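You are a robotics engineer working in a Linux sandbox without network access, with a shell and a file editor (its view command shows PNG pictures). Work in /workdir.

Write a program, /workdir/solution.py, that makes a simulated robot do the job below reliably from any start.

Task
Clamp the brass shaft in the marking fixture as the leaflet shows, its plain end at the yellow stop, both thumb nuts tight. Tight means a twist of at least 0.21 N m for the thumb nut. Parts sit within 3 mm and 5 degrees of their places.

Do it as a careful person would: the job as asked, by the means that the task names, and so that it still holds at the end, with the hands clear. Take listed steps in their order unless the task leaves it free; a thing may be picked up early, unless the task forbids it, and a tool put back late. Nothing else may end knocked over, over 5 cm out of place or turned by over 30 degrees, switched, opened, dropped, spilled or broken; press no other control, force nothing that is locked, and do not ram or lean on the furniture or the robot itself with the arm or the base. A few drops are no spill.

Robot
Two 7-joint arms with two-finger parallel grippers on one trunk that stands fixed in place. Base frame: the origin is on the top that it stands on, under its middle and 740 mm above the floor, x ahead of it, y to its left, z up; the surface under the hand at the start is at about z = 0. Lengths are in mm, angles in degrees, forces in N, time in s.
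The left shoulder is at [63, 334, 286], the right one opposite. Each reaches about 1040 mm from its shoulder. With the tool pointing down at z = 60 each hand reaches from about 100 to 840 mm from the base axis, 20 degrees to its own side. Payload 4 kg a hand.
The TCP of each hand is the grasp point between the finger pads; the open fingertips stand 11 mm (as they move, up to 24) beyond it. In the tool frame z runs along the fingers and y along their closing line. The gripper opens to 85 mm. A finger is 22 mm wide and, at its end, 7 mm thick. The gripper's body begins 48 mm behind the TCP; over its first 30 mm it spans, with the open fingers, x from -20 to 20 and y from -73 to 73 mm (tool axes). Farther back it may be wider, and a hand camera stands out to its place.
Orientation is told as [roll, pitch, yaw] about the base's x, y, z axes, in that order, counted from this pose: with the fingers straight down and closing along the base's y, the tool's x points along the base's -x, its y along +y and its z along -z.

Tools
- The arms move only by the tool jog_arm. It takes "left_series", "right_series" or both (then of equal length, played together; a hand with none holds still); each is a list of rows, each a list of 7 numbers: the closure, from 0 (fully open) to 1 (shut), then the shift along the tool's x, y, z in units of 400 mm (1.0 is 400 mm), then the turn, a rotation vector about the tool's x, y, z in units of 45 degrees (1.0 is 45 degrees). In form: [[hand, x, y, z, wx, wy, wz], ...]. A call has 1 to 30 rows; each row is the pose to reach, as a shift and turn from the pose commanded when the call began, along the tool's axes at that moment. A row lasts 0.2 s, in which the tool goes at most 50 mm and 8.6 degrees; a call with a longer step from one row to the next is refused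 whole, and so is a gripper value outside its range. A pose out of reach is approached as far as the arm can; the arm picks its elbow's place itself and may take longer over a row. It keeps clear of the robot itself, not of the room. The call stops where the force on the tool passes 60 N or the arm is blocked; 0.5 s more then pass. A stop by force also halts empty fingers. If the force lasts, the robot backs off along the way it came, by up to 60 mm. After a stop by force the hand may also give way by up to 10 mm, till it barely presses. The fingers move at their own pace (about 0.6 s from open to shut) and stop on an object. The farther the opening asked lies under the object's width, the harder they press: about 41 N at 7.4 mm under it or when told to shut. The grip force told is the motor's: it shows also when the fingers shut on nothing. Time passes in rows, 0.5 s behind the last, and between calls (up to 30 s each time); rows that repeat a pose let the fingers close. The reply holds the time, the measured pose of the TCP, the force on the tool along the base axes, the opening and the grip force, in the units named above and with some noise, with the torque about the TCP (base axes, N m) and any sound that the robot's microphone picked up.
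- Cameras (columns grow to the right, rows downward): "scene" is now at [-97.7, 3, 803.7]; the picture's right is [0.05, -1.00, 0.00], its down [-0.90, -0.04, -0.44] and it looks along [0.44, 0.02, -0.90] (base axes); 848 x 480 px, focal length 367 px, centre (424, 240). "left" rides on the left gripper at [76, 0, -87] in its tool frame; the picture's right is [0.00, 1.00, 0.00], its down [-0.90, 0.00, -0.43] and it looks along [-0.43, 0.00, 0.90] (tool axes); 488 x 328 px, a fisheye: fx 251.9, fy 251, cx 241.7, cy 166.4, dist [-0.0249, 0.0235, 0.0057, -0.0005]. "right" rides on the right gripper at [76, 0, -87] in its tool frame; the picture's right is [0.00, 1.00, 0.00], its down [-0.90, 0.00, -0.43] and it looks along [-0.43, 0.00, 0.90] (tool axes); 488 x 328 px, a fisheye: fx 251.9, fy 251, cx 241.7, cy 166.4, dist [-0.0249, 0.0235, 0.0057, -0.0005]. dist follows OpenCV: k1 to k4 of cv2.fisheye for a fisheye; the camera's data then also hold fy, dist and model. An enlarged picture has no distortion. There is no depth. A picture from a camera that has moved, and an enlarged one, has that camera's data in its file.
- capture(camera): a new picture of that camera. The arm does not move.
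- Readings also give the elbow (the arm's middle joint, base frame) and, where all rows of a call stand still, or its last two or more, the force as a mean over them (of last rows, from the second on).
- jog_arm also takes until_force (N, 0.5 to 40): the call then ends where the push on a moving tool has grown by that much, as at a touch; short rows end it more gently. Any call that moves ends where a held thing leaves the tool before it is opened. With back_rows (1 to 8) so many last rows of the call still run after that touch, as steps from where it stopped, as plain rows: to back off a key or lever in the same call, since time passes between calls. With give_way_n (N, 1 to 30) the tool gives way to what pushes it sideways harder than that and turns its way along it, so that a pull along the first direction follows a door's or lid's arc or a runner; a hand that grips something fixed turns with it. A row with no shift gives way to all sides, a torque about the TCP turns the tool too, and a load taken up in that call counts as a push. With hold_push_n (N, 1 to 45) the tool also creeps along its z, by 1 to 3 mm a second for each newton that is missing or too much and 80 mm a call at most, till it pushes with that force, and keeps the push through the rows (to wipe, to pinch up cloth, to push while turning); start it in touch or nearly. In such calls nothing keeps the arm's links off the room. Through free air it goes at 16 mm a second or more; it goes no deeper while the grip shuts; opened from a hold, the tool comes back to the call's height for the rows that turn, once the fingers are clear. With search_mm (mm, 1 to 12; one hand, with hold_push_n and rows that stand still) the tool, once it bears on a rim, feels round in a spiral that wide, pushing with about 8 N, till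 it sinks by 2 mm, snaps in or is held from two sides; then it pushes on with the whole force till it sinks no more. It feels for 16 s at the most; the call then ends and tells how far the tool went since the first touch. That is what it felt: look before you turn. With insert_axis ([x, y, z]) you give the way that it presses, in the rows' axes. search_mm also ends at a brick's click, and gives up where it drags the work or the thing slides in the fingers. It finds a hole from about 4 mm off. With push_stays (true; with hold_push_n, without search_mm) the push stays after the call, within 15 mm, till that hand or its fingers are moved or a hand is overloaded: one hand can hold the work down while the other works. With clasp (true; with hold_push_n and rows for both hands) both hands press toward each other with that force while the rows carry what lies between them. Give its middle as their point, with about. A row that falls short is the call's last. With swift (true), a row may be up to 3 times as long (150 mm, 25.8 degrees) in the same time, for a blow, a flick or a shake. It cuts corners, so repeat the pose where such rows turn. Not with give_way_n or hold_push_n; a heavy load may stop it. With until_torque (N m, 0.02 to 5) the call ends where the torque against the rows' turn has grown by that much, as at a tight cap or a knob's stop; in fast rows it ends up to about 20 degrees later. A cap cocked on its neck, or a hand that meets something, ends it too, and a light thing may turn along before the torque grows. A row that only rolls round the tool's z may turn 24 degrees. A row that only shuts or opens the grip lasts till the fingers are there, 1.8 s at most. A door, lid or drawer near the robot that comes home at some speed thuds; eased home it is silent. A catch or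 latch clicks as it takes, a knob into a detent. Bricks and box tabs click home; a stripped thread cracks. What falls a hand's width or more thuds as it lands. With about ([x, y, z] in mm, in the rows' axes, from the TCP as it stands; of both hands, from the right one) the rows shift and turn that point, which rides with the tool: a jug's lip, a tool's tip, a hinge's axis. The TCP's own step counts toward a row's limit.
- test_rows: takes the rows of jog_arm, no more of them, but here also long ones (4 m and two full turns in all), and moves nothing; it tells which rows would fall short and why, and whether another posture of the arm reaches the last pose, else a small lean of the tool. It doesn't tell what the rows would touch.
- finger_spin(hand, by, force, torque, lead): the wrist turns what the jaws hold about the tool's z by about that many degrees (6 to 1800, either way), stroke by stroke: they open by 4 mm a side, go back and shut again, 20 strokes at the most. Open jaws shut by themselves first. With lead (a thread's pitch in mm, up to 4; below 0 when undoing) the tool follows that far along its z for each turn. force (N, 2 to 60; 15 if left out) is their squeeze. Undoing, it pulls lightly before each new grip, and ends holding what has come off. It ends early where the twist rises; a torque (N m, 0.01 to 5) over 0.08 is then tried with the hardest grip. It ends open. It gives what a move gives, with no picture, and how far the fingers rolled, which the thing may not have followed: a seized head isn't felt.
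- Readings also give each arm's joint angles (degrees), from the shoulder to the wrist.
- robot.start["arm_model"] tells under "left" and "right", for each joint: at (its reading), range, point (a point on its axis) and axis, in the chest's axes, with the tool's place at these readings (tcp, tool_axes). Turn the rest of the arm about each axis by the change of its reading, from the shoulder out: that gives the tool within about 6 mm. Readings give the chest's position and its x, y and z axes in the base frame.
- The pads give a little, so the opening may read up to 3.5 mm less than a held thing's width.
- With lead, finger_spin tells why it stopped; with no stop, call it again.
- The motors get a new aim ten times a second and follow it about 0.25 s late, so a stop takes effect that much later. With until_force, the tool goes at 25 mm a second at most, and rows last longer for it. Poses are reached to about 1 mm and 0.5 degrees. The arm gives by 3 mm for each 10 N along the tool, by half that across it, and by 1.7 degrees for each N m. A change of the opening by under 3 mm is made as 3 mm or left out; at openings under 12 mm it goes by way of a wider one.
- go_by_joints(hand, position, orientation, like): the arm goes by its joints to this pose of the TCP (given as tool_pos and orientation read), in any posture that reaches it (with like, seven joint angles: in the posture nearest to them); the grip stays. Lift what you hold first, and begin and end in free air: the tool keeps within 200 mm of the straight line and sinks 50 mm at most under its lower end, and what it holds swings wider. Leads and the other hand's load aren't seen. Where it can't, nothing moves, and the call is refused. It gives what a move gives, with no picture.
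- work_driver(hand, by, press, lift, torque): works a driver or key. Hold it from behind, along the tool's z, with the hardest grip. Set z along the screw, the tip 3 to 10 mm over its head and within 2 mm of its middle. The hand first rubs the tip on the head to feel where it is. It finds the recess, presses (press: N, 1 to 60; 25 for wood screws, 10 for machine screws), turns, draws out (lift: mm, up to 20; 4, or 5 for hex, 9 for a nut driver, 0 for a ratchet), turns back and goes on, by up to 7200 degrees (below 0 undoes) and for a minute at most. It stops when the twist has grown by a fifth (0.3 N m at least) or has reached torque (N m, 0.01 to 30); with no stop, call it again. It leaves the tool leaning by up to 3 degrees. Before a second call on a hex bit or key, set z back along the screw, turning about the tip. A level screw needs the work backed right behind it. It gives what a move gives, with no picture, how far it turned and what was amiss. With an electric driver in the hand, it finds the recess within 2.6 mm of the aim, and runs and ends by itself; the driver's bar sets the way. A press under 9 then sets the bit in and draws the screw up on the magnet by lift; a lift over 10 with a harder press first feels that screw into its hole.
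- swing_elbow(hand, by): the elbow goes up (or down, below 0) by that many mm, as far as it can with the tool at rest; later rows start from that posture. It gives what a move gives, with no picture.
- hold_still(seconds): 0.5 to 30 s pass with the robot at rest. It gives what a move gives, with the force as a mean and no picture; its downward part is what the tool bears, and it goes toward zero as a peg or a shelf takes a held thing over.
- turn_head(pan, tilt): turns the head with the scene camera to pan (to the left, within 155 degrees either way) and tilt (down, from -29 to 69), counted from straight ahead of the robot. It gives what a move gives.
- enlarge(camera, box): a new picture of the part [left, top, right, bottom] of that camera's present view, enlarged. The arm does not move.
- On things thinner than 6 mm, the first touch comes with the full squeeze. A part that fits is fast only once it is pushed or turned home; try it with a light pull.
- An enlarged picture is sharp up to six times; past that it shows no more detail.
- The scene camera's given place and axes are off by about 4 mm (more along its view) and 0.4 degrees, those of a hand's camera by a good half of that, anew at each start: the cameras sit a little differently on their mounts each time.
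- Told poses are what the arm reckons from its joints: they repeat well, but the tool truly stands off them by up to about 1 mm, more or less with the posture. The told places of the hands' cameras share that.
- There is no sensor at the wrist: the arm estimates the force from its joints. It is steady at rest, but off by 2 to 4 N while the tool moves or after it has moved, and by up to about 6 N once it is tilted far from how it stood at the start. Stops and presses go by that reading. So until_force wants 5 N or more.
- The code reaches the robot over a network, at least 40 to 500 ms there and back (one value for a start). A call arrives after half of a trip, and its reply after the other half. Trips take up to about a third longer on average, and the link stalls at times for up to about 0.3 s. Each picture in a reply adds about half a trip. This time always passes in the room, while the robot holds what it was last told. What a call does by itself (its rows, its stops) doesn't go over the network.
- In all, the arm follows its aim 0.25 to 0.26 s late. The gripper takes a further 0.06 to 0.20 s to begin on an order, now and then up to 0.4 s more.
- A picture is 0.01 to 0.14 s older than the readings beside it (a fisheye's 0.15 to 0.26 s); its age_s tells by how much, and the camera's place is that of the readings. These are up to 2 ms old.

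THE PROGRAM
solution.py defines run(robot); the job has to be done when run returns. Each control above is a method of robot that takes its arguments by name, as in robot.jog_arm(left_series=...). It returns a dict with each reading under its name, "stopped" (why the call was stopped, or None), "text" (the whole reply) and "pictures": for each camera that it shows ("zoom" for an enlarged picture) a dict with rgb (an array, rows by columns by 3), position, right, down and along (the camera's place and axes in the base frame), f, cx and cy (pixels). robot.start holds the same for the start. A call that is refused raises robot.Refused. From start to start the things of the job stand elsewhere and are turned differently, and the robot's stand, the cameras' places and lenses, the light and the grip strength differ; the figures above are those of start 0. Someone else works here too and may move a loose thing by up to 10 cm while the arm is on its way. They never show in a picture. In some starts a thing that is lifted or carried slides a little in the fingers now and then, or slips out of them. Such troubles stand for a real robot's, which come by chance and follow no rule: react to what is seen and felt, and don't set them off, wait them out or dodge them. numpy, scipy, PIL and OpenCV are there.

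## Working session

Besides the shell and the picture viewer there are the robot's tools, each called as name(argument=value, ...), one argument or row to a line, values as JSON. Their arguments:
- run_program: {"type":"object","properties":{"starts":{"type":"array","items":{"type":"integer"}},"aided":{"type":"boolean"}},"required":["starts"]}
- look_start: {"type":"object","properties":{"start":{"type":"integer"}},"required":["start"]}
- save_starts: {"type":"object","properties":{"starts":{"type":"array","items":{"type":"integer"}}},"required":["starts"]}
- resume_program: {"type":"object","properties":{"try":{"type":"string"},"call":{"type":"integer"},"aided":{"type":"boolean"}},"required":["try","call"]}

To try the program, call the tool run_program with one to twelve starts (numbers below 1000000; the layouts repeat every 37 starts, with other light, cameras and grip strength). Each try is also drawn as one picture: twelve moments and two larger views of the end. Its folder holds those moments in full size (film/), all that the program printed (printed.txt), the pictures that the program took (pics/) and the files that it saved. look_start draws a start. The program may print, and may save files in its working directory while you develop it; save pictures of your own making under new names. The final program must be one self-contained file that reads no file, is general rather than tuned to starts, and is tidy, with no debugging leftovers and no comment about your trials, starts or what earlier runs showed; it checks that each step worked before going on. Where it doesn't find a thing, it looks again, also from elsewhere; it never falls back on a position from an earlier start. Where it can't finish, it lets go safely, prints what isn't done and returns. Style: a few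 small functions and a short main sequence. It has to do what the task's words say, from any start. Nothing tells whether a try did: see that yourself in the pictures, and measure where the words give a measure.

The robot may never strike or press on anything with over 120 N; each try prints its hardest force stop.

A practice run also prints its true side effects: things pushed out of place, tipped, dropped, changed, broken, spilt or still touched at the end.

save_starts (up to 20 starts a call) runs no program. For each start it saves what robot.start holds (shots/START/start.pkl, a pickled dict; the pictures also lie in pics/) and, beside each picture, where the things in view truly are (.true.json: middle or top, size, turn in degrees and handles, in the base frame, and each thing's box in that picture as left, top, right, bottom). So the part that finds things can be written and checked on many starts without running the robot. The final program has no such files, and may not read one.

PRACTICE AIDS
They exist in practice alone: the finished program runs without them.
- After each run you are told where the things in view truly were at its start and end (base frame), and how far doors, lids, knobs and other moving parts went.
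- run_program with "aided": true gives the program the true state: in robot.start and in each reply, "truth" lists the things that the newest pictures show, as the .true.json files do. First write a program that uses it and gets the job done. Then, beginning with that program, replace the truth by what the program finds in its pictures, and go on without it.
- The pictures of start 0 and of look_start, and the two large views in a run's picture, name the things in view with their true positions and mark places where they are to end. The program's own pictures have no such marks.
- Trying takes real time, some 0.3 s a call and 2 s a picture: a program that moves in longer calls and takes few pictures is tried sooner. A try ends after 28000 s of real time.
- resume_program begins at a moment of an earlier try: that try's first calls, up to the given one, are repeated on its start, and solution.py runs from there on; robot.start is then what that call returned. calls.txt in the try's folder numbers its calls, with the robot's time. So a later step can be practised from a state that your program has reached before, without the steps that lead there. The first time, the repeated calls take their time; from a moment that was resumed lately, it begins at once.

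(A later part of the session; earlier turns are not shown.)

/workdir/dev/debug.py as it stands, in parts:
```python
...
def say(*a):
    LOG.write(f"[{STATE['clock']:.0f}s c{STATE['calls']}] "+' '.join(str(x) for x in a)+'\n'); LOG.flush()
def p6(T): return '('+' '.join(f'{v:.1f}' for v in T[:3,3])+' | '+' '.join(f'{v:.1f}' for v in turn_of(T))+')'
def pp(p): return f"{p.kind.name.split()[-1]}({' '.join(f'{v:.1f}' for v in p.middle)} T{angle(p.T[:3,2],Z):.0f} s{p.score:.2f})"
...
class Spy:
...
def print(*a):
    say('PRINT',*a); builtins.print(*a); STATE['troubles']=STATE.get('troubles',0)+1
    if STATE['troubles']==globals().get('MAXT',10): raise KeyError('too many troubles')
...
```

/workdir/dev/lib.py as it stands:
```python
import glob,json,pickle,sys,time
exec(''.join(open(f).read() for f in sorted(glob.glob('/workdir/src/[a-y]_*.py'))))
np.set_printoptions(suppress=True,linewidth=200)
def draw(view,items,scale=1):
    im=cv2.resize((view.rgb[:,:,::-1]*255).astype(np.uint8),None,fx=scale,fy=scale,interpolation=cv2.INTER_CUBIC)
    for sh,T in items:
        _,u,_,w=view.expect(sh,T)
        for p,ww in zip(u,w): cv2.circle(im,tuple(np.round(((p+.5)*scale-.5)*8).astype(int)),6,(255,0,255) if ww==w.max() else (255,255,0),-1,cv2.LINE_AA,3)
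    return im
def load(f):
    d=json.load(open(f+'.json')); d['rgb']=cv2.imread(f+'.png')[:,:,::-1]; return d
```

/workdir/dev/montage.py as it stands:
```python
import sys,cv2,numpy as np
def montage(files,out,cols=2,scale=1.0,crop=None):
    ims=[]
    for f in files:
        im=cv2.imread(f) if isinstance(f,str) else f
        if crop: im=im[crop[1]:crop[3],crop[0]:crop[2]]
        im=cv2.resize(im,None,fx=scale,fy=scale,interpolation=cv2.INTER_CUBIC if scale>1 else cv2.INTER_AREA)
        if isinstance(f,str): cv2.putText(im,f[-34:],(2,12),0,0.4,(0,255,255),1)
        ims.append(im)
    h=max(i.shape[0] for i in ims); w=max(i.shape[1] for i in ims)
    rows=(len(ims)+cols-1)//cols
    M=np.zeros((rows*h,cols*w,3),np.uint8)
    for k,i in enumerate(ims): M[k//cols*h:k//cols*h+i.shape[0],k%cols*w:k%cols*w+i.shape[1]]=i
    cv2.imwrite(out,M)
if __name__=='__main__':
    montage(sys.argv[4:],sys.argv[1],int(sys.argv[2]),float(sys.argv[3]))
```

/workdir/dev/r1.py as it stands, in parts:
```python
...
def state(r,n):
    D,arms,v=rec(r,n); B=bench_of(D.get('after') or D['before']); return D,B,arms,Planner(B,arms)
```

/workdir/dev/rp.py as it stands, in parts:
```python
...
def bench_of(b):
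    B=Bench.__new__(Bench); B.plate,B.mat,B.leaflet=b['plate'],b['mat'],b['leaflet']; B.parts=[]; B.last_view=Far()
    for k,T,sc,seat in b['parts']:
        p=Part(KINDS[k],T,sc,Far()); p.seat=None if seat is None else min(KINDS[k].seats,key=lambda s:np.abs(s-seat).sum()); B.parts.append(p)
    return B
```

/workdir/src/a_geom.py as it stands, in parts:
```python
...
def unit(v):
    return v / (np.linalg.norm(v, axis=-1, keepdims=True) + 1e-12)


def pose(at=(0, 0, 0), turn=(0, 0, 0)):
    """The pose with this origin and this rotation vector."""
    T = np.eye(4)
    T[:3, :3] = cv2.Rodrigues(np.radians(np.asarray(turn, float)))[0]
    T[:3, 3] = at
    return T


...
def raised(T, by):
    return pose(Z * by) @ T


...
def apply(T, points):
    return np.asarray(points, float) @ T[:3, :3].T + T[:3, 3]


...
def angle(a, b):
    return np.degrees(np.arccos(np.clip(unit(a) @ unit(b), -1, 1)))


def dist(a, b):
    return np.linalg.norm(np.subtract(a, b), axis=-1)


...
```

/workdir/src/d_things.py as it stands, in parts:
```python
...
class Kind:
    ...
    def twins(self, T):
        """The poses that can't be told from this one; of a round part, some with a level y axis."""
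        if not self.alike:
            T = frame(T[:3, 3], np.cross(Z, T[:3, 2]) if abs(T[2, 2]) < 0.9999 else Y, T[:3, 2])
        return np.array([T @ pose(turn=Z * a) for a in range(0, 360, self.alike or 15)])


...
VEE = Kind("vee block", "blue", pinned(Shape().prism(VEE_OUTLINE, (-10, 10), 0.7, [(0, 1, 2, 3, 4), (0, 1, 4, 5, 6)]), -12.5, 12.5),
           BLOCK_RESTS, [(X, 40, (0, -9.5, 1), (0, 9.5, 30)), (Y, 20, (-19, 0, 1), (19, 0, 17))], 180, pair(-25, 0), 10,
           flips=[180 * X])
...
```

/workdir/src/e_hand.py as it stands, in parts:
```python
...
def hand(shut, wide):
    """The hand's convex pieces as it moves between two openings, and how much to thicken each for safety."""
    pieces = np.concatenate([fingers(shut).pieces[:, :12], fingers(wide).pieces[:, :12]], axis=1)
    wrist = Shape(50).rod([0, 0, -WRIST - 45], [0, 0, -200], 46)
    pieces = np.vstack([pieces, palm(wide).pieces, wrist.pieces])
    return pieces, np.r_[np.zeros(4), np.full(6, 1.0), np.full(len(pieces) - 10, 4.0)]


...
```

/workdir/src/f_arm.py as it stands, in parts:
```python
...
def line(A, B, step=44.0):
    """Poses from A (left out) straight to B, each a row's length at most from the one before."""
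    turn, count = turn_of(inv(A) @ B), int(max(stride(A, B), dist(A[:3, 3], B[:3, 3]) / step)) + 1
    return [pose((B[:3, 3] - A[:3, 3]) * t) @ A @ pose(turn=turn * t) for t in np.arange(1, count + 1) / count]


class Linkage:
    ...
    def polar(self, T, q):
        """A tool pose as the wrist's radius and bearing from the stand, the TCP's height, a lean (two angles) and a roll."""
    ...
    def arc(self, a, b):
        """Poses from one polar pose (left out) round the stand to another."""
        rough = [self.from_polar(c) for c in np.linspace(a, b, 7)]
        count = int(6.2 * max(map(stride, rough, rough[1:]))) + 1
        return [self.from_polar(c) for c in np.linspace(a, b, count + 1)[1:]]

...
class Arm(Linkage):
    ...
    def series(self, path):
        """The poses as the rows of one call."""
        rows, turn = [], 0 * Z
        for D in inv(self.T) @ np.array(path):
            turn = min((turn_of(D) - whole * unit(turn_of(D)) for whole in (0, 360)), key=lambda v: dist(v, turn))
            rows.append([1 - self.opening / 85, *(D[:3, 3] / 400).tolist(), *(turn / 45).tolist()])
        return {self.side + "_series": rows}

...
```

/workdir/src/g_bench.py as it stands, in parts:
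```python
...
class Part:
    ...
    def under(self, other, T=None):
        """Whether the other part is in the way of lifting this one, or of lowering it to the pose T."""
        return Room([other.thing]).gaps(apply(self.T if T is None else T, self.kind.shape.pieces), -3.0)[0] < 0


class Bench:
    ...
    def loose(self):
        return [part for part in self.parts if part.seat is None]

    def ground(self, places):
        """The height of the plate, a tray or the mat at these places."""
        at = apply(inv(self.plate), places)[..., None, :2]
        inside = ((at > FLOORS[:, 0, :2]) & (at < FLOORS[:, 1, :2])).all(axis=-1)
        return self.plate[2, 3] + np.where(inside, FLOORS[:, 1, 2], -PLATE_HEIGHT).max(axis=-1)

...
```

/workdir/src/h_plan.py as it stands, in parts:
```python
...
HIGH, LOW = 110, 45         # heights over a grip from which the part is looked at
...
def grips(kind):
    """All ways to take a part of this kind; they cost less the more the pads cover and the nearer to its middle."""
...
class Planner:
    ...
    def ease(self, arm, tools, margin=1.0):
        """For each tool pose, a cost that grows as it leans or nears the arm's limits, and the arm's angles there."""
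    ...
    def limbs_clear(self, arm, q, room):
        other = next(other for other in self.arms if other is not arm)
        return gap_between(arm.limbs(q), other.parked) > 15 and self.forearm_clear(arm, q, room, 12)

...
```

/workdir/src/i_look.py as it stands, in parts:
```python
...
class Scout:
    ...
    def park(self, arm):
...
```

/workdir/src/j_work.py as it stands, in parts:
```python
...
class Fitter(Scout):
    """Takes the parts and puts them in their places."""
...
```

```bash
cd /workdir; ls runs/030_start30/*.pkl | grep state; sed -n 112,120p runs/030_start30/calls.txt | cut -c1-150; cat > dev/exp2.py <<'E'
def run(robot):
    J=Fitter(Spy(robot)); B,P=J.bench,J.planner
    part=[p for p in B.loose() if p.kind is VEE][0]
    part.T=pickle.load(open('/workdir/dev/exp2.pkl','rb')); say(pp(part))
    room=P.room([part])
    for arm in J.arms[::-1]:
        for o in J.arms:
            if o is not arm: J.park(o)
        J.park(arm); n=0
        for T0 in VEE.twins(part.T):
            for g in grips(VEE):
                c,q=P.ease(arm,(T0@g.T)[None],0.3)
                if not np.isfinite(c[0]): continue
                pieces,pads=hand(g.width,g.width+6)
                gaps=room.gaps(apply(T0@g.T,pieces),pads,g.shifts@T0[:3,:3].T)
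                if gaps.max()<0: continue
                ok=np.flatnonzero(gaps>0)
                for k in {ok[(g.costs[ok]+2/np.maximum(gaps[ok],.6)).argmin()],ok[gaps[ok].argmax()]}:
                    tool=T0@pose(g.shifts[k])@g.T; arm.opening=g.width+6
                    a,b=arm.polar(arm.T,arm.q),arm.polar(raised(tool,HIGH),q[0])
                    m=np.r_[b[:2],330,b[3:]]; m[0]=420
                    path=arm.arc(a,m)[::-4][::-1]+arm.arc(m,b)[::-2][::-1]+line(raised(tool,HIGH),tool,20)
                    t=robot.test_rows(**arm.series(path))['text']
                    say(arm.side,g.width,f'lean {angle(tool[:3,2],-Z):.0f} ease {c[0]:.1f} gcost {g.costs[k]:.1f} gap {gaps[k]:.1f} limbs {P.limbs_clear(arm,q[0],room)}',p6(tool),len(path),t[:200].replace('hand would fall short',''))
        arm.opening=85
E
dev/py - <<'E'
from r1 import *
D,B,arms,P=state('030_start30',16); p=[p for p in B.loose() if p.kind is VEE][0]; print(pp(p),p6(p.T)); pickle.dump(p.T,open('/workdir/dev/exp2.pkl','wb'))
E
dev/res 030_start30 117 dev/exp2.py
```

```text
runs/030_start30/state_c117.pkl
runs/030_start30/state_c44.pkl
runs/030_start30/state_c79.pkl
112 194.4 s jog_arm
113 197.0 s jog_arm
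114 198.0 s jog_arm
115 199.5 s jog_arm
116 200.6 s hold_still
117 200.6 s enlarge
118 206.6 s jog_arm
119 206.8 s test_rows
120 212.1 s jog_arm
block(137.3 345.9 21.0 T0 s0.89) (137.3 345.9 10.8 | 0.0 0.0 120.9)
1733 solution.py
```

resume_program(
  try="030_start30",
  call=117,
  aided=true,
)

```text
start 30: the program ran to its end; ended at 216 s after 72 calls; force stops 0; side effects: none; picture: runs/031_start30/film.png
truly, at the start (base frame, mm): end stop middle [379.0, 184.0, 26.0], turned 145.0 degrees; turned brass shaft middle [380.0, -190.0, 15.0], turned 179.0 degrees; vee block middle [138.0, 346.0, 21.0], turned 31.0 degrees; heel post middle [397.0, 7.0, 27.0], turned 125.0 degrees; clamp strap middle [54.0, -222.0, 8.0], turned -167.0 degrees; thick washer middle [230.0, -134.0, 9.0], turned -63.0 degrees; vee block middle [63.0, 96.0, 21.0], turned -18.0 degrees; heel post middle [256.0, -89.0, 12.0], turned -138.0 degrees; clamp strap middle [459.0, -258.0, 8.0], turned 84.0 degrees; thick washer middle [274.0, -240.0, 9.0], turned -88.0 degrees; thumb nut middle [333.0, -253.0, 8.0], turned 145.0 degrees; thumb nut middle [273.0, -320.0, 14.0], turned -130.0 degrees; leaflet middle [547.0, 94.0, 133.0], turned -95.0 degrees
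truly, at the end (base frame, mm): end stop middle [230.0, -30.0, 33.0], turned 91.0 degrees; turned brass shaft middle [380.0, -190.0, 15.0], turned 179.0 degrees; vee block middle [138.0, 346.0, 21.0], turned 31.0 degrees; heel post middle [397.0, 7.0, 27.0], turned 125.0 degrees; clamp strap middle [54.0, -222.0, 8.0], turned -167.0 degrees; thick washer middle [230.0, -134.0, 9.0], turned -63.0 degrees; vee block middle [230.0, -5.0, 28.0], turned 90.0 degrees; heel post middle [256.0, -89.0, 12.0], turned -138.0 degrees; clamp strap middle [459.0, -258.0, 8.0], turned 84.0 degrees; thick washer middle [274.0, -240.0, 9.0], turned -88.0 degrees; thumb nut middle [333.0, -253.0, 8.0], turned 145.0 degrees; thumb nut middle [273.0, -320.0, 14.0], turned -130.0 degrees
```

```bash
cd /workdir; cut -c1-260 runs/031_start30/log.txt | sed -E 's/^\[[^]]*\] //; s/row [0-9, ]+ \(/(/; s/; another posture.*//'
```

```text
block(137.3 345.9 21.0 T0 s0.76)
go_by_joints stopped: None |  [163.2, 559.2, 328.2] [161.4, -558.8, 329.3]
right 20 lean 53 ease 1.9 gcost 2.4 gap 3.7 limbs True (150.2 324.4 39.0 | -123.7 70.2 61.0) 18 right : (row 11: the arm would meet the other arm; short by 38.0 mm and 0.0 degrees; no clear posture reaches the las
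right 20 lean 53 ease 1.9 gcost 3.7 gap 8.8 limbs True (153.5 318.8 40.3 | -123.7 70.2 61.0) 17 right : (row 11: the arm would meet the other arm; short by 76.0 mm and 0.0 degrees; no clear posture reaches the last po
right 20 lean 45 ease 1.6 gcost 1.4 gap 2.8 limbs True (147.4 329.1 30.9 | -129.5 73.5 53.6) 17 right : (row 10: the arm would meet the other arm; short by 22.0 mm and 0.0 degrees; no clear posture reaches the las
right 20 lean 45 ease 1.6 gcost 5.0 gap 14.8 limbs True (157.2 312.7 33.0 | -129.5 73.5 53.6) 17 every row is in reach
right 20 lean 38 ease 1.3 gcost 1.6 gap 3.5 limbs True (147.4 329.1 30.6 | -134.9 76.6 45.8) 17 right : (row 10: the arm would meet the other arm; short by 8.0 mm and 0.0 degrees; no clear posture reaches the last
right 20 lean 38 ease 1.3 gcost 4.8 gap 14.0 limbs True (156.0 314.6 32.8 | -134.9 76.6 45.8) 17 right : (row 11: the arm would meet the robot's body; short by 11.0 mm and 0.0 degrees
right 20 lean 30 ease 1.1 gcost 1.9 gap 4.8 limbs True (148.3 327.5 32.9 | -140.0 79.5 37.5) 17 right : (row 11: the arm would meet the robot's body; short by 57.0 mm and 0.0 degrees; no clear posture reaches the last
right 20 lean 30 ease 1.1 gcost 5.0 gap 14.0 limbs True (155.4 315.7 38.8 | -140.0 79.5 37.5) 17 right : (row 11: the arm would meet the robot's body; short by 12.0 mm and 0.0 degrees; no clear posture reaches the las
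right 20 lean 23 ease 0.9 gcost 2.6 gap 3.7 limbs True (149.9 324.9 31.7 | -144.8 82.2 28.8) 17 right : (row 11: the arm would meet the robot's body; short by 40.0 mm and 0.0 degrees; no clear posture reaches the last
right 20 lean 23 ease 0.9 gcost 5.1 gap 11.6 limbs True (154.5 317.2 37.7 | -144.8 82.2 28.8) 17 right : (row 11: the arm would meet the robot's body; short by 15.0 mm and 0.0 degrees; no clear posture reaches the las
right 20 lean 15 ease 0.9 gcost 4.7 gap 4.2 limbs False (152.9 319.9 40.1 | -149.2 84.6 19.6) 17 right : (row 11: the arm would meet the other arm; short by 71.0 mm and 0.0 degrees; no clear posture reaches the last p
right 20 lean 15 ease 0.9 gcost 3.7 gap 2.2 limbs False (151.7 321.9 31.4 | -149.2 84.6 19.6) 18 right : (row 11: the arm would meet the other arm; short by 5.0 mm and 0.0 degrees; no clear posture reaches the las
right 20 lean 60 ease 2.6 gcost 3.8 gap 13.2 limbs True (156.6 313.7 31.0 | -61.0 -107.4 -35.2) 17 every row is in reach
right 20 lean 60 ease 2.6 gcost 1.3 gap 3.3 limbs True (148.4 327.4 28.7 | -61.0 -107.4 -35.2) 18 right : (row 10: the arm would meet the other arm; short by 5.0 mm and 0.0 degrees; no clear posture reaches th
right 20 lean 53 ease 2.1 gcost 1.4 gap 3.6 limbs True (148.4 327.4 28.7 | -64.6 -113.9 -31.9) 18 right : (row 11: the arm would meet the other arm; short by 50.0 mm and 0.0 degrees; no clear posture reaches the l
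right 20 lean 53 ease 2.1 gcost 4.6 gap 13.9 limbs True (157.3 312.5 30.7 | -64.6 -113.9 -31.9) 17 every row is in reach
right 20 lean 45 ease 1.6 gcost 1.4 gap 2.8 limbs False (147.4 329.1 30.9 | -68.2 -120.2 -28.3) 17 right : (row 10: the arm would meet the other arm; short by 22.0 mm and 0.0 degrees; no clear posture reaches the 
right 20 lean 45 ease 1.6 gcost 5.0 gap 14.8 limbs False (157.2 312.7 33.0 | -68.2 -120.2 -28.3) 17 every row is in reach
right 20 lean 38 ease 1.2 gcost 4.8 gap 14.0 limbs False (156.0 314.6 32.8 | -71.8 -126.5 -24.4) 17 right : (row 11: the arm would meet the robot's body; short by 12.0 mm and 0.0 degrees
right 20 lean 38 ease 1.2 gcost 1.6 gap 3.5 limbs False (147.4 329.1 30.6 | -71.8 -126.5 -24.4) 17 right : (row 10: the arm would meet the other arm; short by 8.0 mm and 0.0 degrees; no clear posture reaches the l
right 20 lean 30 ease 0.9 gcost 2.7 gap 3.6 limbs False (151.0 323.1 29.9 | -75.3 -132.8 -20.2) 17 right : (row 10: the arm would meet the other arm; short by 11.0 mm and 0.0 degrees; no clear posture reaches the 
right 20 lean 30 ease 0.9 gcost 5.0 gap 11.1 limbs False (155.4 315.7 38.8 | -75.3 -132.8 -20.2) 17 right : (row 11: the arm would meet the other arm; short by 67.0 mm and 0.0 degrees; no clear posture reaches the las
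right 20 lean 30 ease 0.9 gcost 2.7 gap 3.6 limbs False (151.0 323.1 29.9 | -75.3 -132.8 -20.2) 17 right : (row 10: the arm would meet the other arm; short by 11.0 mm and 0.0 degrees; no clear posture reaches the 
right 20 lean 30 ease 0.9 gcost 5.0 gap 11.1 limbs False (155.4 315.7 38.8 | -75.3 -132.8 -20.2) 17 right : (row 11: the arm would meet the other arm; short by 67.0 mm and 0.0 degrees; no clear posture reaches the las
right 20 lean 38 ease 1.2 gcost 4.8 gap 14.0 limbs False (156.0 314.6 32.8 | -71.8 -126.5 -24.4) 17 right : (row 11: the arm would meet the robot's body; short by 12.0 mm and 0.0 degrees
right 20 lean 38 ease 1.2 gcost 1.6 gap 3.5 limbs False (147.4 329.1 30.6 | -71.8 -126.5 -24.4) 17 right : (row 10: the arm would meet the other arm; short by 8.0 mm and 0.0 degrees; no clear posture reaches the l
right 20 lean 45 ease 1.6 gcost 1.4 gap 2.8 limbs False (147.4 329.1 30.9 | -68.2 -120.2 -28.3) 17 right : (row 10: the arm would meet the other arm; short by 22.0 mm and 0.0 degrees; no clear posture reaches the 
right 20 lean 45 ease 1.6 gcost 5.0 gap 14.8 limbs False (157.2 312.7 33.0 | -68.2 -120.2 -28.3) 17 every row is in reach
right 20 lean 53 ease 2.1 gcost 1.4 gap 3.6 limbs True (148.4 327.4 28.7 | -64.6 -113.9 -31.9) 18 right : (row 11: the arm would meet the other arm; short by 50.0 mm and 0.0 degrees; no clear posture reaches the l
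right 20 lean 53 ease 2.1 gcost 4.6 gap 13.9 limbs True (157.3 312.5 30.7 | -64.6 -113.9 -31.9) 17 every row is in reach
right 20 lean 60 ease 2.6 gcost 3.8 gap 13.2 limbs True (156.6 313.7 31.0 | -61.0 -107.4 -35.2) 17 every row is in reach
right 20 lean 60 ease 2.6 gcost 1.3 gap 3.3 limbs True (148.4 327.4 28.7 | -61.0 -107.4 -35.2) 18 right : (row 10: the arm would meet the other arm; short by 5.0 mm and 0.0 degrees; no clear posture reaches th
right 20 lean 15 ease 0.9 gcost 4.7 gap 4.2 limbs False (152.9 319.9 40.1 | -149.2 84.6 19.6) 17 right : (row 11: the arm would meet the other arm; short by 71.0 mm and 0.0 degrees; no clear posture reaches the last p
right 20 lean 15 ease 0.9 gcost 3.7 gap 2.2 limbs False (151.7 321.9 31.4 | -149.2 84.6 19.6) 18 right : (row 11: the arm would meet the other arm; short by 5.0 mm and 0.0 degrees; no clear posture reaches the las
right 20 lean 23 ease 0.9 gcost 2.6 gap 3.7 limbs True (149.9 324.9 31.7 | -144.8 82.2 28.8) 17 right : (row 11: the arm would meet the robot's body; short by 40.0 mm and 0.0 degrees; no clear posture reaches the last
right 20 lean 23 ease 0.9 gcost 5.1 gap 11.6 limbs True (154.5 317.2 37.7 | -144.8 82.2 28.8) 17 right : (row 11: the arm would meet the robot's body; short by 15.0 mm and 0.0 degrees; no clear posture reaches the las
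right 20 lean 30 ease 1.1 gcost 1.9 gap 4.8 limbs True (148.3 327.5 32.9 | -140.0 79.5 37.5) 17 right : (row 11: the arm would meet the robot's body; short by 57.0 mm and 0.0 degrees; no clear posture reaches the last
right 20 lean 30 ease 1.1 gcost 5.0 gap 14.0 limbs True (155.4 315.7 38.8 | -140.0 79.5 37.5) 17 right : (row 11: the arm would meet the robot's body; short by 12.0 mm and 0.0 degrees; no clear posture reaches the las
right 20 lean 38 ease 1.3 gcost 1.6 gap 3.5 limbs True (147.4 329.1 30.6 | -134.9 76.6 45.8) 17 right : (row 10: the arm would meet the other arm; short by 8.0 mm and 0.0 degrees; no clear posture reaches the last
right 20 lean 38 ease 1.3 gcost 4.8 gap 14.0 limbs True (156.0 314.6 32.8 | -134.9 76.6 45.8) 17 right : (row 11: the arm would meet the robot's body; short by 11.0 mm and 0.0 degrees
right 20 lean 45 ease 1.6 gcost 1.4 gap 2.8 limbs True (147.4 329.1 30.9 | -129.5 73.5 53.6) 17 right : (row 10: the arm would meet the other arm; short by 22.0 mm and 0.0 degrees; no clear posture reaches the las
right 20 lean 45 ease 1.6 gcost 5.0 gap 14.8 limbs True (157.2 312.7 33.0 | -129.5 73.5 53.6) 17 every row is in reach
right 20 lean 53 ease 1.9 gcost 2.4 gap 3.7 limbs True (150.2 324.4 39.0 | -123.7 70.2 61.0) 18 right : (row 11: the arm would meet the other arm; short by 38.0 mm and 0.0 degrees; no clear posture reaches the las
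right 20 lean 53 ease 1.9 gcost 3.7 gap 8.8 limbs True (153.5 318.8 40.3 | -123.7 70.2 61.0) 17 right : (row 11: the arm would meet the other arm; short by 76.0 mm and 0.0 degrees; no clear posture reaches the last po
left 40 lean 38 ease 1.2 gcost 3.4 gap 20.0 limbs True (154.7 356.3 52.7 | 155.9 43.0 -52.9) 11 every row is in reach
left 40 lean 38 ease 1.2 gcost 0.3 gap 5.7 limbs True (140.6 347.9 31.3 | 155.9 43.0 -52.9) 11 every row is in reach
left 40 lean 45 ease 1.3 gcost 3.4 gap 20.0 limbs True (157.4 357.9 49.6 | 150.7 41.6 -62.4) 11 every row is in reach
left 40 lean 45 ease 1.3 gcost 0.4 gap 6.9 limbs True (142.8 349.2 32.6 | 150.7 41.6 -62.4) 11 every row is in reach
left 40 lean 53 ease 1.8 gcost 3.4 gap 20.0 limbs True (159.4 359.1 46.0 | 144.9 40.0 -71.5) 12 every row is in reach
left 40 lean 53 ease 1.8 gcost 0.4 gap 6.4 limbs True (143.1 349.3 31.4 | 144.9 40.0 -71.5) 12 every row is in reach
left 40 lean 60 ease 2.2 gcost 1.2 gap 8.6 limbs True (147.1 351.7 39.8 | 138.7 38.3 -80.1) 12 every row is in reach
left 40 lean 60 ease 2.2 gcost 3.4 gap 20.0 limbs True (160.4 359.7 42.9 | 138.7 38.3 -80.1) 12 every row is in reach
left 20 lean 53 ease 1.8 gcost 2.4 gap 3.7 limbs True (150.2 324.4 39.0 | -123.7 70.2 61.0) 14 left : (row 8: the arm would meet the robot's body; short by 25.0 mm and 0.0 degrees; no clear posture reaches the last pose
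left 20 lean 53 ease 1.8 gcost 3.7 gap 8.8 limbs True (153.5 318.8 40.3 | -123.7 70.2 61.0) 14 left : (row 8: the arm would meet the robot's body; short by 13.0 mm and 0.0 degrees; no clear posture reaches the last pose
left 20 lean 45 ease 1.7 gcost 1.4 gap 2.8 limbs True (147.4 329.1 30.9 | -129.5 73.5 53.6) 14 left : (row 8: the arm would meet the robot's body; short by 30.0 mm and 0.0 degrees; no clear posture reaches the last pose
left 20 lean 45 ease 1.7 gcost 5.0 gap 14.8 limbs True (157.2 312.7 33.0 | -129.5 73.5 53.6) 14 left : (row 9: the arm would meet the robot's body; short by 5.0 mm and 0.0 degrees
left 40 lean 60 ease 2.2 gcost 1.2 gap 8.6 limbs True (147.1 351.7 39.8 | 138.7 38.3 -80.1) 12 every row is in reach
left 40 lean 60 ease 2.2 gcost 3.4 gap 20.0 limbs True (160.4 359.7 42.9 | 138.7 38.3 -80.1) 12 every row is in reach
left 40 lean 53 ease 1.8 gcost 3.4 gap 20.0 limbs True (159.4 359.1 46.0 | 144.9 40.0 -71.5) 12 every row is in reach
left 40 lean 53 ease 1.8 gcost 0.4 gap 6.4 limbs True (143.1 349.3 31.4 | 144.9 40.0 -71.5) 12 every row is in reach
left 40 lean 45 ease 1.3 gcost 3.4 gap 20.0 limbs True (157.4 357.9 49.6 | 150.7 41.6 -62.4) 11 every row is in reach
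left 40 lean 45 ease 1.3 gcost 0.4 gap 6.9 limbs True (142.8 349.2 32.6 | 150.7 41.6 -62.4) 11 every row is in reach
left 40 lean 38 ease 1.2 gcost 3.4 gap 20.0 limbs True (154.7 356.3 52.7 | 155.9 43.0 -52.9) 11 every row is in reach
left 40 lean 38 ease 1.2 gcost 0.3 gap 5.7 limbs True (140.6 347.9 31.3 | 155.9 43.0 -52.9) 11 every row is in reach
left 20 lean 45 ease 1.7 gcost 1.4 gap 2.8 limbs True (147.4 329.1 30.9 | -129.5 73.5 53.6) 14 left : (row 8: the arm would meet the robot's body; short by 30.0 mm and 0.0 degrees; no clear posture reaches the last pose
left 20 lean 45 ease 1.7 gcost 5.0 gap 14.8 limbs True (157.2 312.7 33.0 | -129.5 73.5 53.6) 14 left : (row 9: the arm would meet the robot's body; short by 5.0 mm and 0.0 degrees
left 20 lean 53 ease 1.8 gcost 2.4 gap 3.7 limbs True (150.2 324.4 39.0 | -123.7 70.2 61.0) 14 left : (row 8: the arm would meet the robot's body; short by 25.0 mm and 0.0 degrees; no clear posture reaches the last pose
left 20 lean 53 ease 1.8 gcost 3.7 gap 8.8 limbs True (153.5 318.8 40.3 | -123.7 70.2 61.0) 14 left : (row 8: the arm would meet the robot's body; short by 13.0 mm and 0.0 degrees; no clear posture reaches the last pose
```

```bash
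cd /workdir; cat dev/false.py; dev/py - <<'E'
from rp import *
import re
rows=[]
for d in sorted(glob.glob('/workdir/runs/02[4-7]_*')+glob.glob('/workdir/runs/030_*')):
    for f in sorted(glob.glob(d+'/v*_spot.pkl')):
        D=pickle.load(open(f,'rb'))
        if not D['truth']: continue
        B=bench_of(D['after']); old=[T for k,T,s,seat in D['before']['parts']]; eye=D['view']['T'][:3,3]
        for p in B.loose():
            if any(np.allclose(p.T,T) for T in old): continue
            Ts=[t for t in D['truth'] if p.kind.name.split()[-1] in t['name']]
            e=min([dist(t['centre'],p.middle) for t in Ts] or [999])
            c=apply(p.T,p.kind.shape.pieces); gap=(c[...,2]-B.ground(c)).min()
            sup=any(p.under(o) or o.under(p) for o in B.parts if o is not p)
            rows.append((d[-11:],f[-13:-9],p.kind.name,e,p.score,gap,dist(eye,p.middle),angle(p.T[:3,2],Z),sup,p.middle,np.degrees(np.arcsin(unit(eye-p.middle)[2]))))
pickle.dump(rows,open('/tmp/rows.pkl','wb'))
print(len(rows),'false',sum(r[3]>20 for r in rows))
print('TRUE and floating:')
for r in rows:
    if r[3]<=20 and r[5]>5: print(r[0],r[1],r[2],'e%.0f s%.2f gap%.0f d%.0f T%.0f'%r[3:8],r[8],r[9].round(),round(r[10]))
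E
```

```text
from rp import *
# parts that were taken into the bench from a view but are nowhere near a true one
import re
tiles=[]
for r in sys.argv[1:]:
    seen=[]
    for f in sorted(glob.glob(rundir(r)+'/v*_spot.pkl')):
        n=int(f.split('/')[-1][1:4]); D=pickle.load(open(f,'rb'))
        for k,T,sc,seat in D['after']['parts']:
            kind=KINDS[k]; mid=apply(T,kind.shape.middle)
            if seat is not None or any(np.allclose(T,b[1]) for b in D['before']['parts']): continue
            seen+= [(t['name'],t['centre']) for t in D['truth']]
            if any(kind.name.split()[-1] in nm and dist(c,mid)<20 for nm,c in seen): continue
            _,arms,v=rec(r,n); B=bench_of(D['after']); v.things=v.robot+B.fixed()
            pts,target,nr,w,clear=v.match(kind.shape,T,2)
            print(r[-2:],n,kind.name,mid.round(),f'T{angle(T[:3,2],Z):.0f} s{sc:.2f} now{belief(v,kind,T):.2f} d{dist(v.T[:3,3],mid):.0f} a{agreement(v,kind.shape,T):.2f} share{v.share(kind.shape,T):.2f}',np.round(v.filling(kind.shape,T,kind.colour),2))
            c=(v.project(mid)*2).astype(int); h=int(50/v.grain(mid))*2
            im=cv2.copyMakeBorder(draw(v,[(kind.shape,T)],2),h,h,h,h,0); c=np.clip(c,0,None); t=cv2.resize(im[c[1]:c[1]+2*h,c[0]:c[0]+2*h],(240,240)); cv2.putText(t,f'{r[-2:]} {n} {sc:.2f}',(3,14),0,.5,(0,255,255),1); tiles.append(t)
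tiles=tiles[:32]
while len(tiles)%8: tiles.append(np.zeros((240,240,3),np.uint8))
cv2.imwrite('/tmp/a.png',np.vstack([np.hstack(tiles[i:i+8]) for i in range(0,len(tiles),8)]))
1997 false 126
TRUE and floating:
/024_start0 v039 shaft e3 s0.71 gap20 d196 T90 True [277. 102.  50.] 66
/024_start7 v048 shaft e2 s0.70 gap20 d194 T90 True [ 280. -198.   51.] 65
/024_start7 v052 shaft e3 s0.83 gap20 d216 T90 True [ 282. -199.   51.] 61
/024_start7 v056 shaft e3 s0.71 gap20 d217 T90 True [ 282. -198.   51.] 61
/025_start2 v038 shaft e3 s0.85 gap6 d230 T90 False [ 277. -214.   25.] 70
/025_start2 v039 shaft e3 s0.81 gap6 d174 T90 False [ 277. -214.   25.] 62
/025_start5 v055 shaft e3 s0.81 gap6 d230 T90 False [ 274. -313.   26.] 74
/025_start5 v056 shaft e3 s0.84 gap6 d170 T90 False [ 274. -313.   26.] 67
/025_start5 v060 shaft e3 s0.82 gap6 d200 T90 False [ 277. -312.   25.] 60
/025_start5 v061 shaft e2 s0.69 gap6 d145 T90 False [ 276. -311.   25.] 46
/025_start9 v068 shaft e3 s0.85 gap6 d212 T90 False [ 326. -461.   25.] 67
/025_start9 v069 shaft e2 s0.75 gap6 d159 T90 False [ 326. -461.   25.] 59
/025_start9 v073 shaft e3 s0.79 gap6 d205 T90 False [ 326. -459.   25.] 63
/025_start9 v074 washer e3 s0.84 gap5 d152 T0 False [ 254. -380.   15.] 61
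/025_start9 v074 shaft e3 s0.76 gap6 d154 T90 False [ 326. -458.   25.] 53
/025_start9 v099 washer e3 s1.03 gap6 d157 T0 False [ 254. -381.   15.] 54
026_start14 v010 washer e7 s0.96 gap5 d234 T0 False [ 252. -385.   13.] 45
026_start14 v012 washer e4 s1.03 gap8 d227 T0 False [ 253. -383.   15.] 45
026_start14 v014 washer e3 s1.06 gap8 d227 T0 False [ 253. -382.   16.] 45
026_start14 v016 washer e3 s0.99 gap9 d228 T0 False [ 254. -382.   16.] 45
026_start14 v018 washer e3 s0.96 gap8 d227 T0 False [ 253. -382.   16.] 46
026_start14 v020 washer e2 s1.07 gap9 d227 T0 False [ 253. -382.   16.] 45
026_start14 v025 washer e2 s1.01 gap9 d232 T0 False [ 254. -382.   17.] 47
026_start14 v027 washer e3 s1.04 gap8 d227 T0 False [ 253. -382.   16.] 45
026_start14 v029 washer e3 s1.05 gap8 d226 T0 False [ 253. -382.   16.] 45
026_start14 v031 washer e3 s0.96 gap8 d227 T0 False [ 253. -382.   16.] 45
026_start14 v033 washer e3 s0.95 gap8 d227 T0 False [ 253. -382.   16.] 45
026_start14 v035 washer e3 s1.05 gap8 d226 T0 False [ 253. -382.   16.] 45
026_start14 v037 washer e3 s1.04 gap8 d227 T0 False [ 253. -382.   16.] 45
026_start14 v039 washer e3 s1.07 gap9 d227 T0 False [ 253. -382.   16.] 45
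026_start14 v041 washer e3 s1.01 gap9 d226 T0 False [ 253. -381.   16.] 45
026_start14 v043 washer e3 s0.98 gap8 d228 T0 False [ 253. -382.   16.] 45
026_start14 v045 washer e3 s1.04 gap8 d227 T0 False [ 253. -382.   16.] 45
026_start14 v047 washer e3 s1.03 gap8 d227 T0 False [ 253. -382.   16.] 45
026_start14 v051 thumb nut e5 s0.81 gap5 d419 T0 False [ 290. -608.   12.] 76
026_start14 v052 washer e3 s1.05 gap8 d228 T0 False [ 253. -382.   16.] 45
026_start14 v054 washer e3 s1.05 gap8 d227 T0 False [ 253. -382.   16.] 45
026_start14 v056 washer e2 s1.04 gap9 d228 T0 False [ 254. -382.   16.] 45
026_start14 v058 washer e3 s1.04 gap8 d228 T0 False [ 254. -382.   16.] 45
026_start14 v060 washer e3 s1.05 gap8 d226 T0 False [ 253. -382.   16.] 45
026_start14 v062 washer e3 s1.05 gap8 d227 T0 False [ 253. -382.   16.] 45
026_start14 v064 washer e2 s0.82 gap10 d241 T0 False [ 257. -380.   17.] 72
026_start14 v066 washer e1 s1.04 gap11 d224 T0 False [ 255. -381.   19.] 45
026_start14 v132 washer e5 s0.98 gap6 d184 T0 False [ 254. -380.   14.] 44
026_start14 v134 washer e5 s1.05 gap6 d160 T0 False [ 254. -380.   13.] 54
026_start21 v004 thumb nut e5 s0.60 gap10 d213 T0 True [ 393. -211.   19.] 68
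/026_start3 v041 shaft e3 s0.87 gap6 d224 T90 False [ 277. -213.   25.] 70
/026_start3 v042 shaft e2 s0.83 gap6 d167 T90 False [ 277. -213.   24.] 62
027_start14 v038 washer e3 s0.93 gap6 d234 T0 False [ 253. -381.   16.] 38
027_start14 v051 washer e2 s0.83 gap8 d274 T0 False [ 256. -380.   17.] 59
027_start14 v070 washer e5 s1.06 gap6 d161 T0 False [ 252. -381.   14.] 54
027_start14 v076 washer e2 s0.87 gap8 d228 T0 False [ 253. -383.   16.] 33
027_start14 v085 washer e4 s1.08 gap6 d161 T0 False [ 253. -381.   15.] 54
/027_start2 v028 shaft e5 s0.87 gap8 d339 T90 False [ 277. -211.   26.] 38
/027_start2 v036 shaft e3 s0.84 gap7 d233 T90 True [ 276. -214.   25.] 70
/027_start2 v037 shaft e2 s0.84 gap6 d211 T90 True [ 276. -213.   25.] 80
/027_start2 v043 shaft e2 s0.84 gap6 d232 T90 False [ 276. -214.   25.] 69
027_start25 v004 shaft e3 s0.79 gap8 d198 T90 False [ 327. -464.   26.] 72
027_start25 v033 shaft e2 s0.77 gap6 d218 T90 False [ 325. -464.   25.] 64
027_start29 v035 shaft e2 s0.84 gap5 d218 T90 False [ 327. -463.   24.] 67
027_start29 v036 shaft e3 s0.77 gap6 d165 T90 False [ 327. -462.   25.] 59
/027_start5 v030 shaft e4 s0.77 gap8 d298 T90 False [ 275. -311.   27.] 24
/027_start5 v042 shaft e2 s0.89 gap5 d196 T90 False [ 274. -314.   24.] 58
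/027_start5 v044 shaft e3 s0.76 gap5 d380 T90 False [ 278. -314.   24.] 39
030_start16 v074 shaft e4 s0.85 gap7 d226 T90 False [ 228. -263.   25.] 70
030_start16 v075 shaft e4 s0.82 gap7 d170 T90 False [ 228. -263.   25.] 61
030_start23 v082 thumb nut e6 s0.84 gap6 d293 T0 False [ 181. -483.   13.] 47
030_start23 v103 thumb nut e2 s0.91 gap64 d202 T0 True [ 309. -256.   90.] 69
030_start23 v104 thumb nut e2 s0.76 gap64 d229 T0 True [ 309. -256.   90.] 71
030_start23 v105 thumb nut e2 s0.90 gap64 d170 T0 True [ 310. -256.   90.] 64
030_start23 v106 thumb nut e2 s0.72 gap64 d202 T0 True [ 309. -256.   90.] 68
030_start23 v107 thumb nut e3 s0.70 gap64 d229 T0 True [ 309. -256.   90.] 71
030_start23 v108 thumb nut e3 s0.83 gap64 d169 T0 True [ 310. -256.   90.] 64
030_start23 v109 thumb nut e2 s0.85 gap64 d202 T0 True [ 310. -255.   90.] 68
030_start23 v110 thumb nut e2 s0.76 gap64 d229 T0 True [ 309. -256.   90.] 70
030_start23 v111 thumb nut e2 s0.90 gap64 d170 T0 True [ 309. -256.   90.] 64
030_start23 v113 thumb nut e6 s0.76 gap5 d216 T0 False [ 179. -485.   13.] 64
030_start25 v004 shaft e4 s0.78 gap8 d199 T90 False [ 327. -463.   26.] 72
030_start25 v022 shaft e4 s0.81 gap7 d220 T89 False [ 327. -463.   27.] 79
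030_start25 v034 heel post e7 s0.78 gap6 d236 T180 False [427. -38.  34.] 53
030_start25 v090 shaft e4 s0.76 gap8 d220 T90 False [ 326. -460.   25.] 69
030_start25 v091 shaft e3 s0.74 gap8 d162 T90 False [ 325. -460.   25.] 59
/030_start4 v036 shaft e2 s0.87 gap5 d221 T90 True [ 276. -414.   25.] 67
/030_start4 v042 shaft e3 s0.87 gap5 d171 T90 True [ 276. -414.   25.] 68
/030_start4 v051 shaft e3 s0.89 gap6 d228 T90 False [ 276. -414.   26.] 65
/030_start4 v052 shaft e2 s0.84 gap5 d213 T90 True [ 275. -413.   25.] 63
/030_start4 v056 shaft e4 s0.80 gap6 d227 T90 False [ 275. -410.   26.] 86
/030_start4 v057 shaft e4 s0.84 gap6 d236 T90 False [ 275. -411.   26.] 79
/030_start5 v036 shaft e4 s0.82 gap7 d228 T90 False [ 273. -314.   26.] 73
/030_start5 v037 shaft e4 s0.83 gap6 d172 T90 False [ 273. -314.   26.] 67
```

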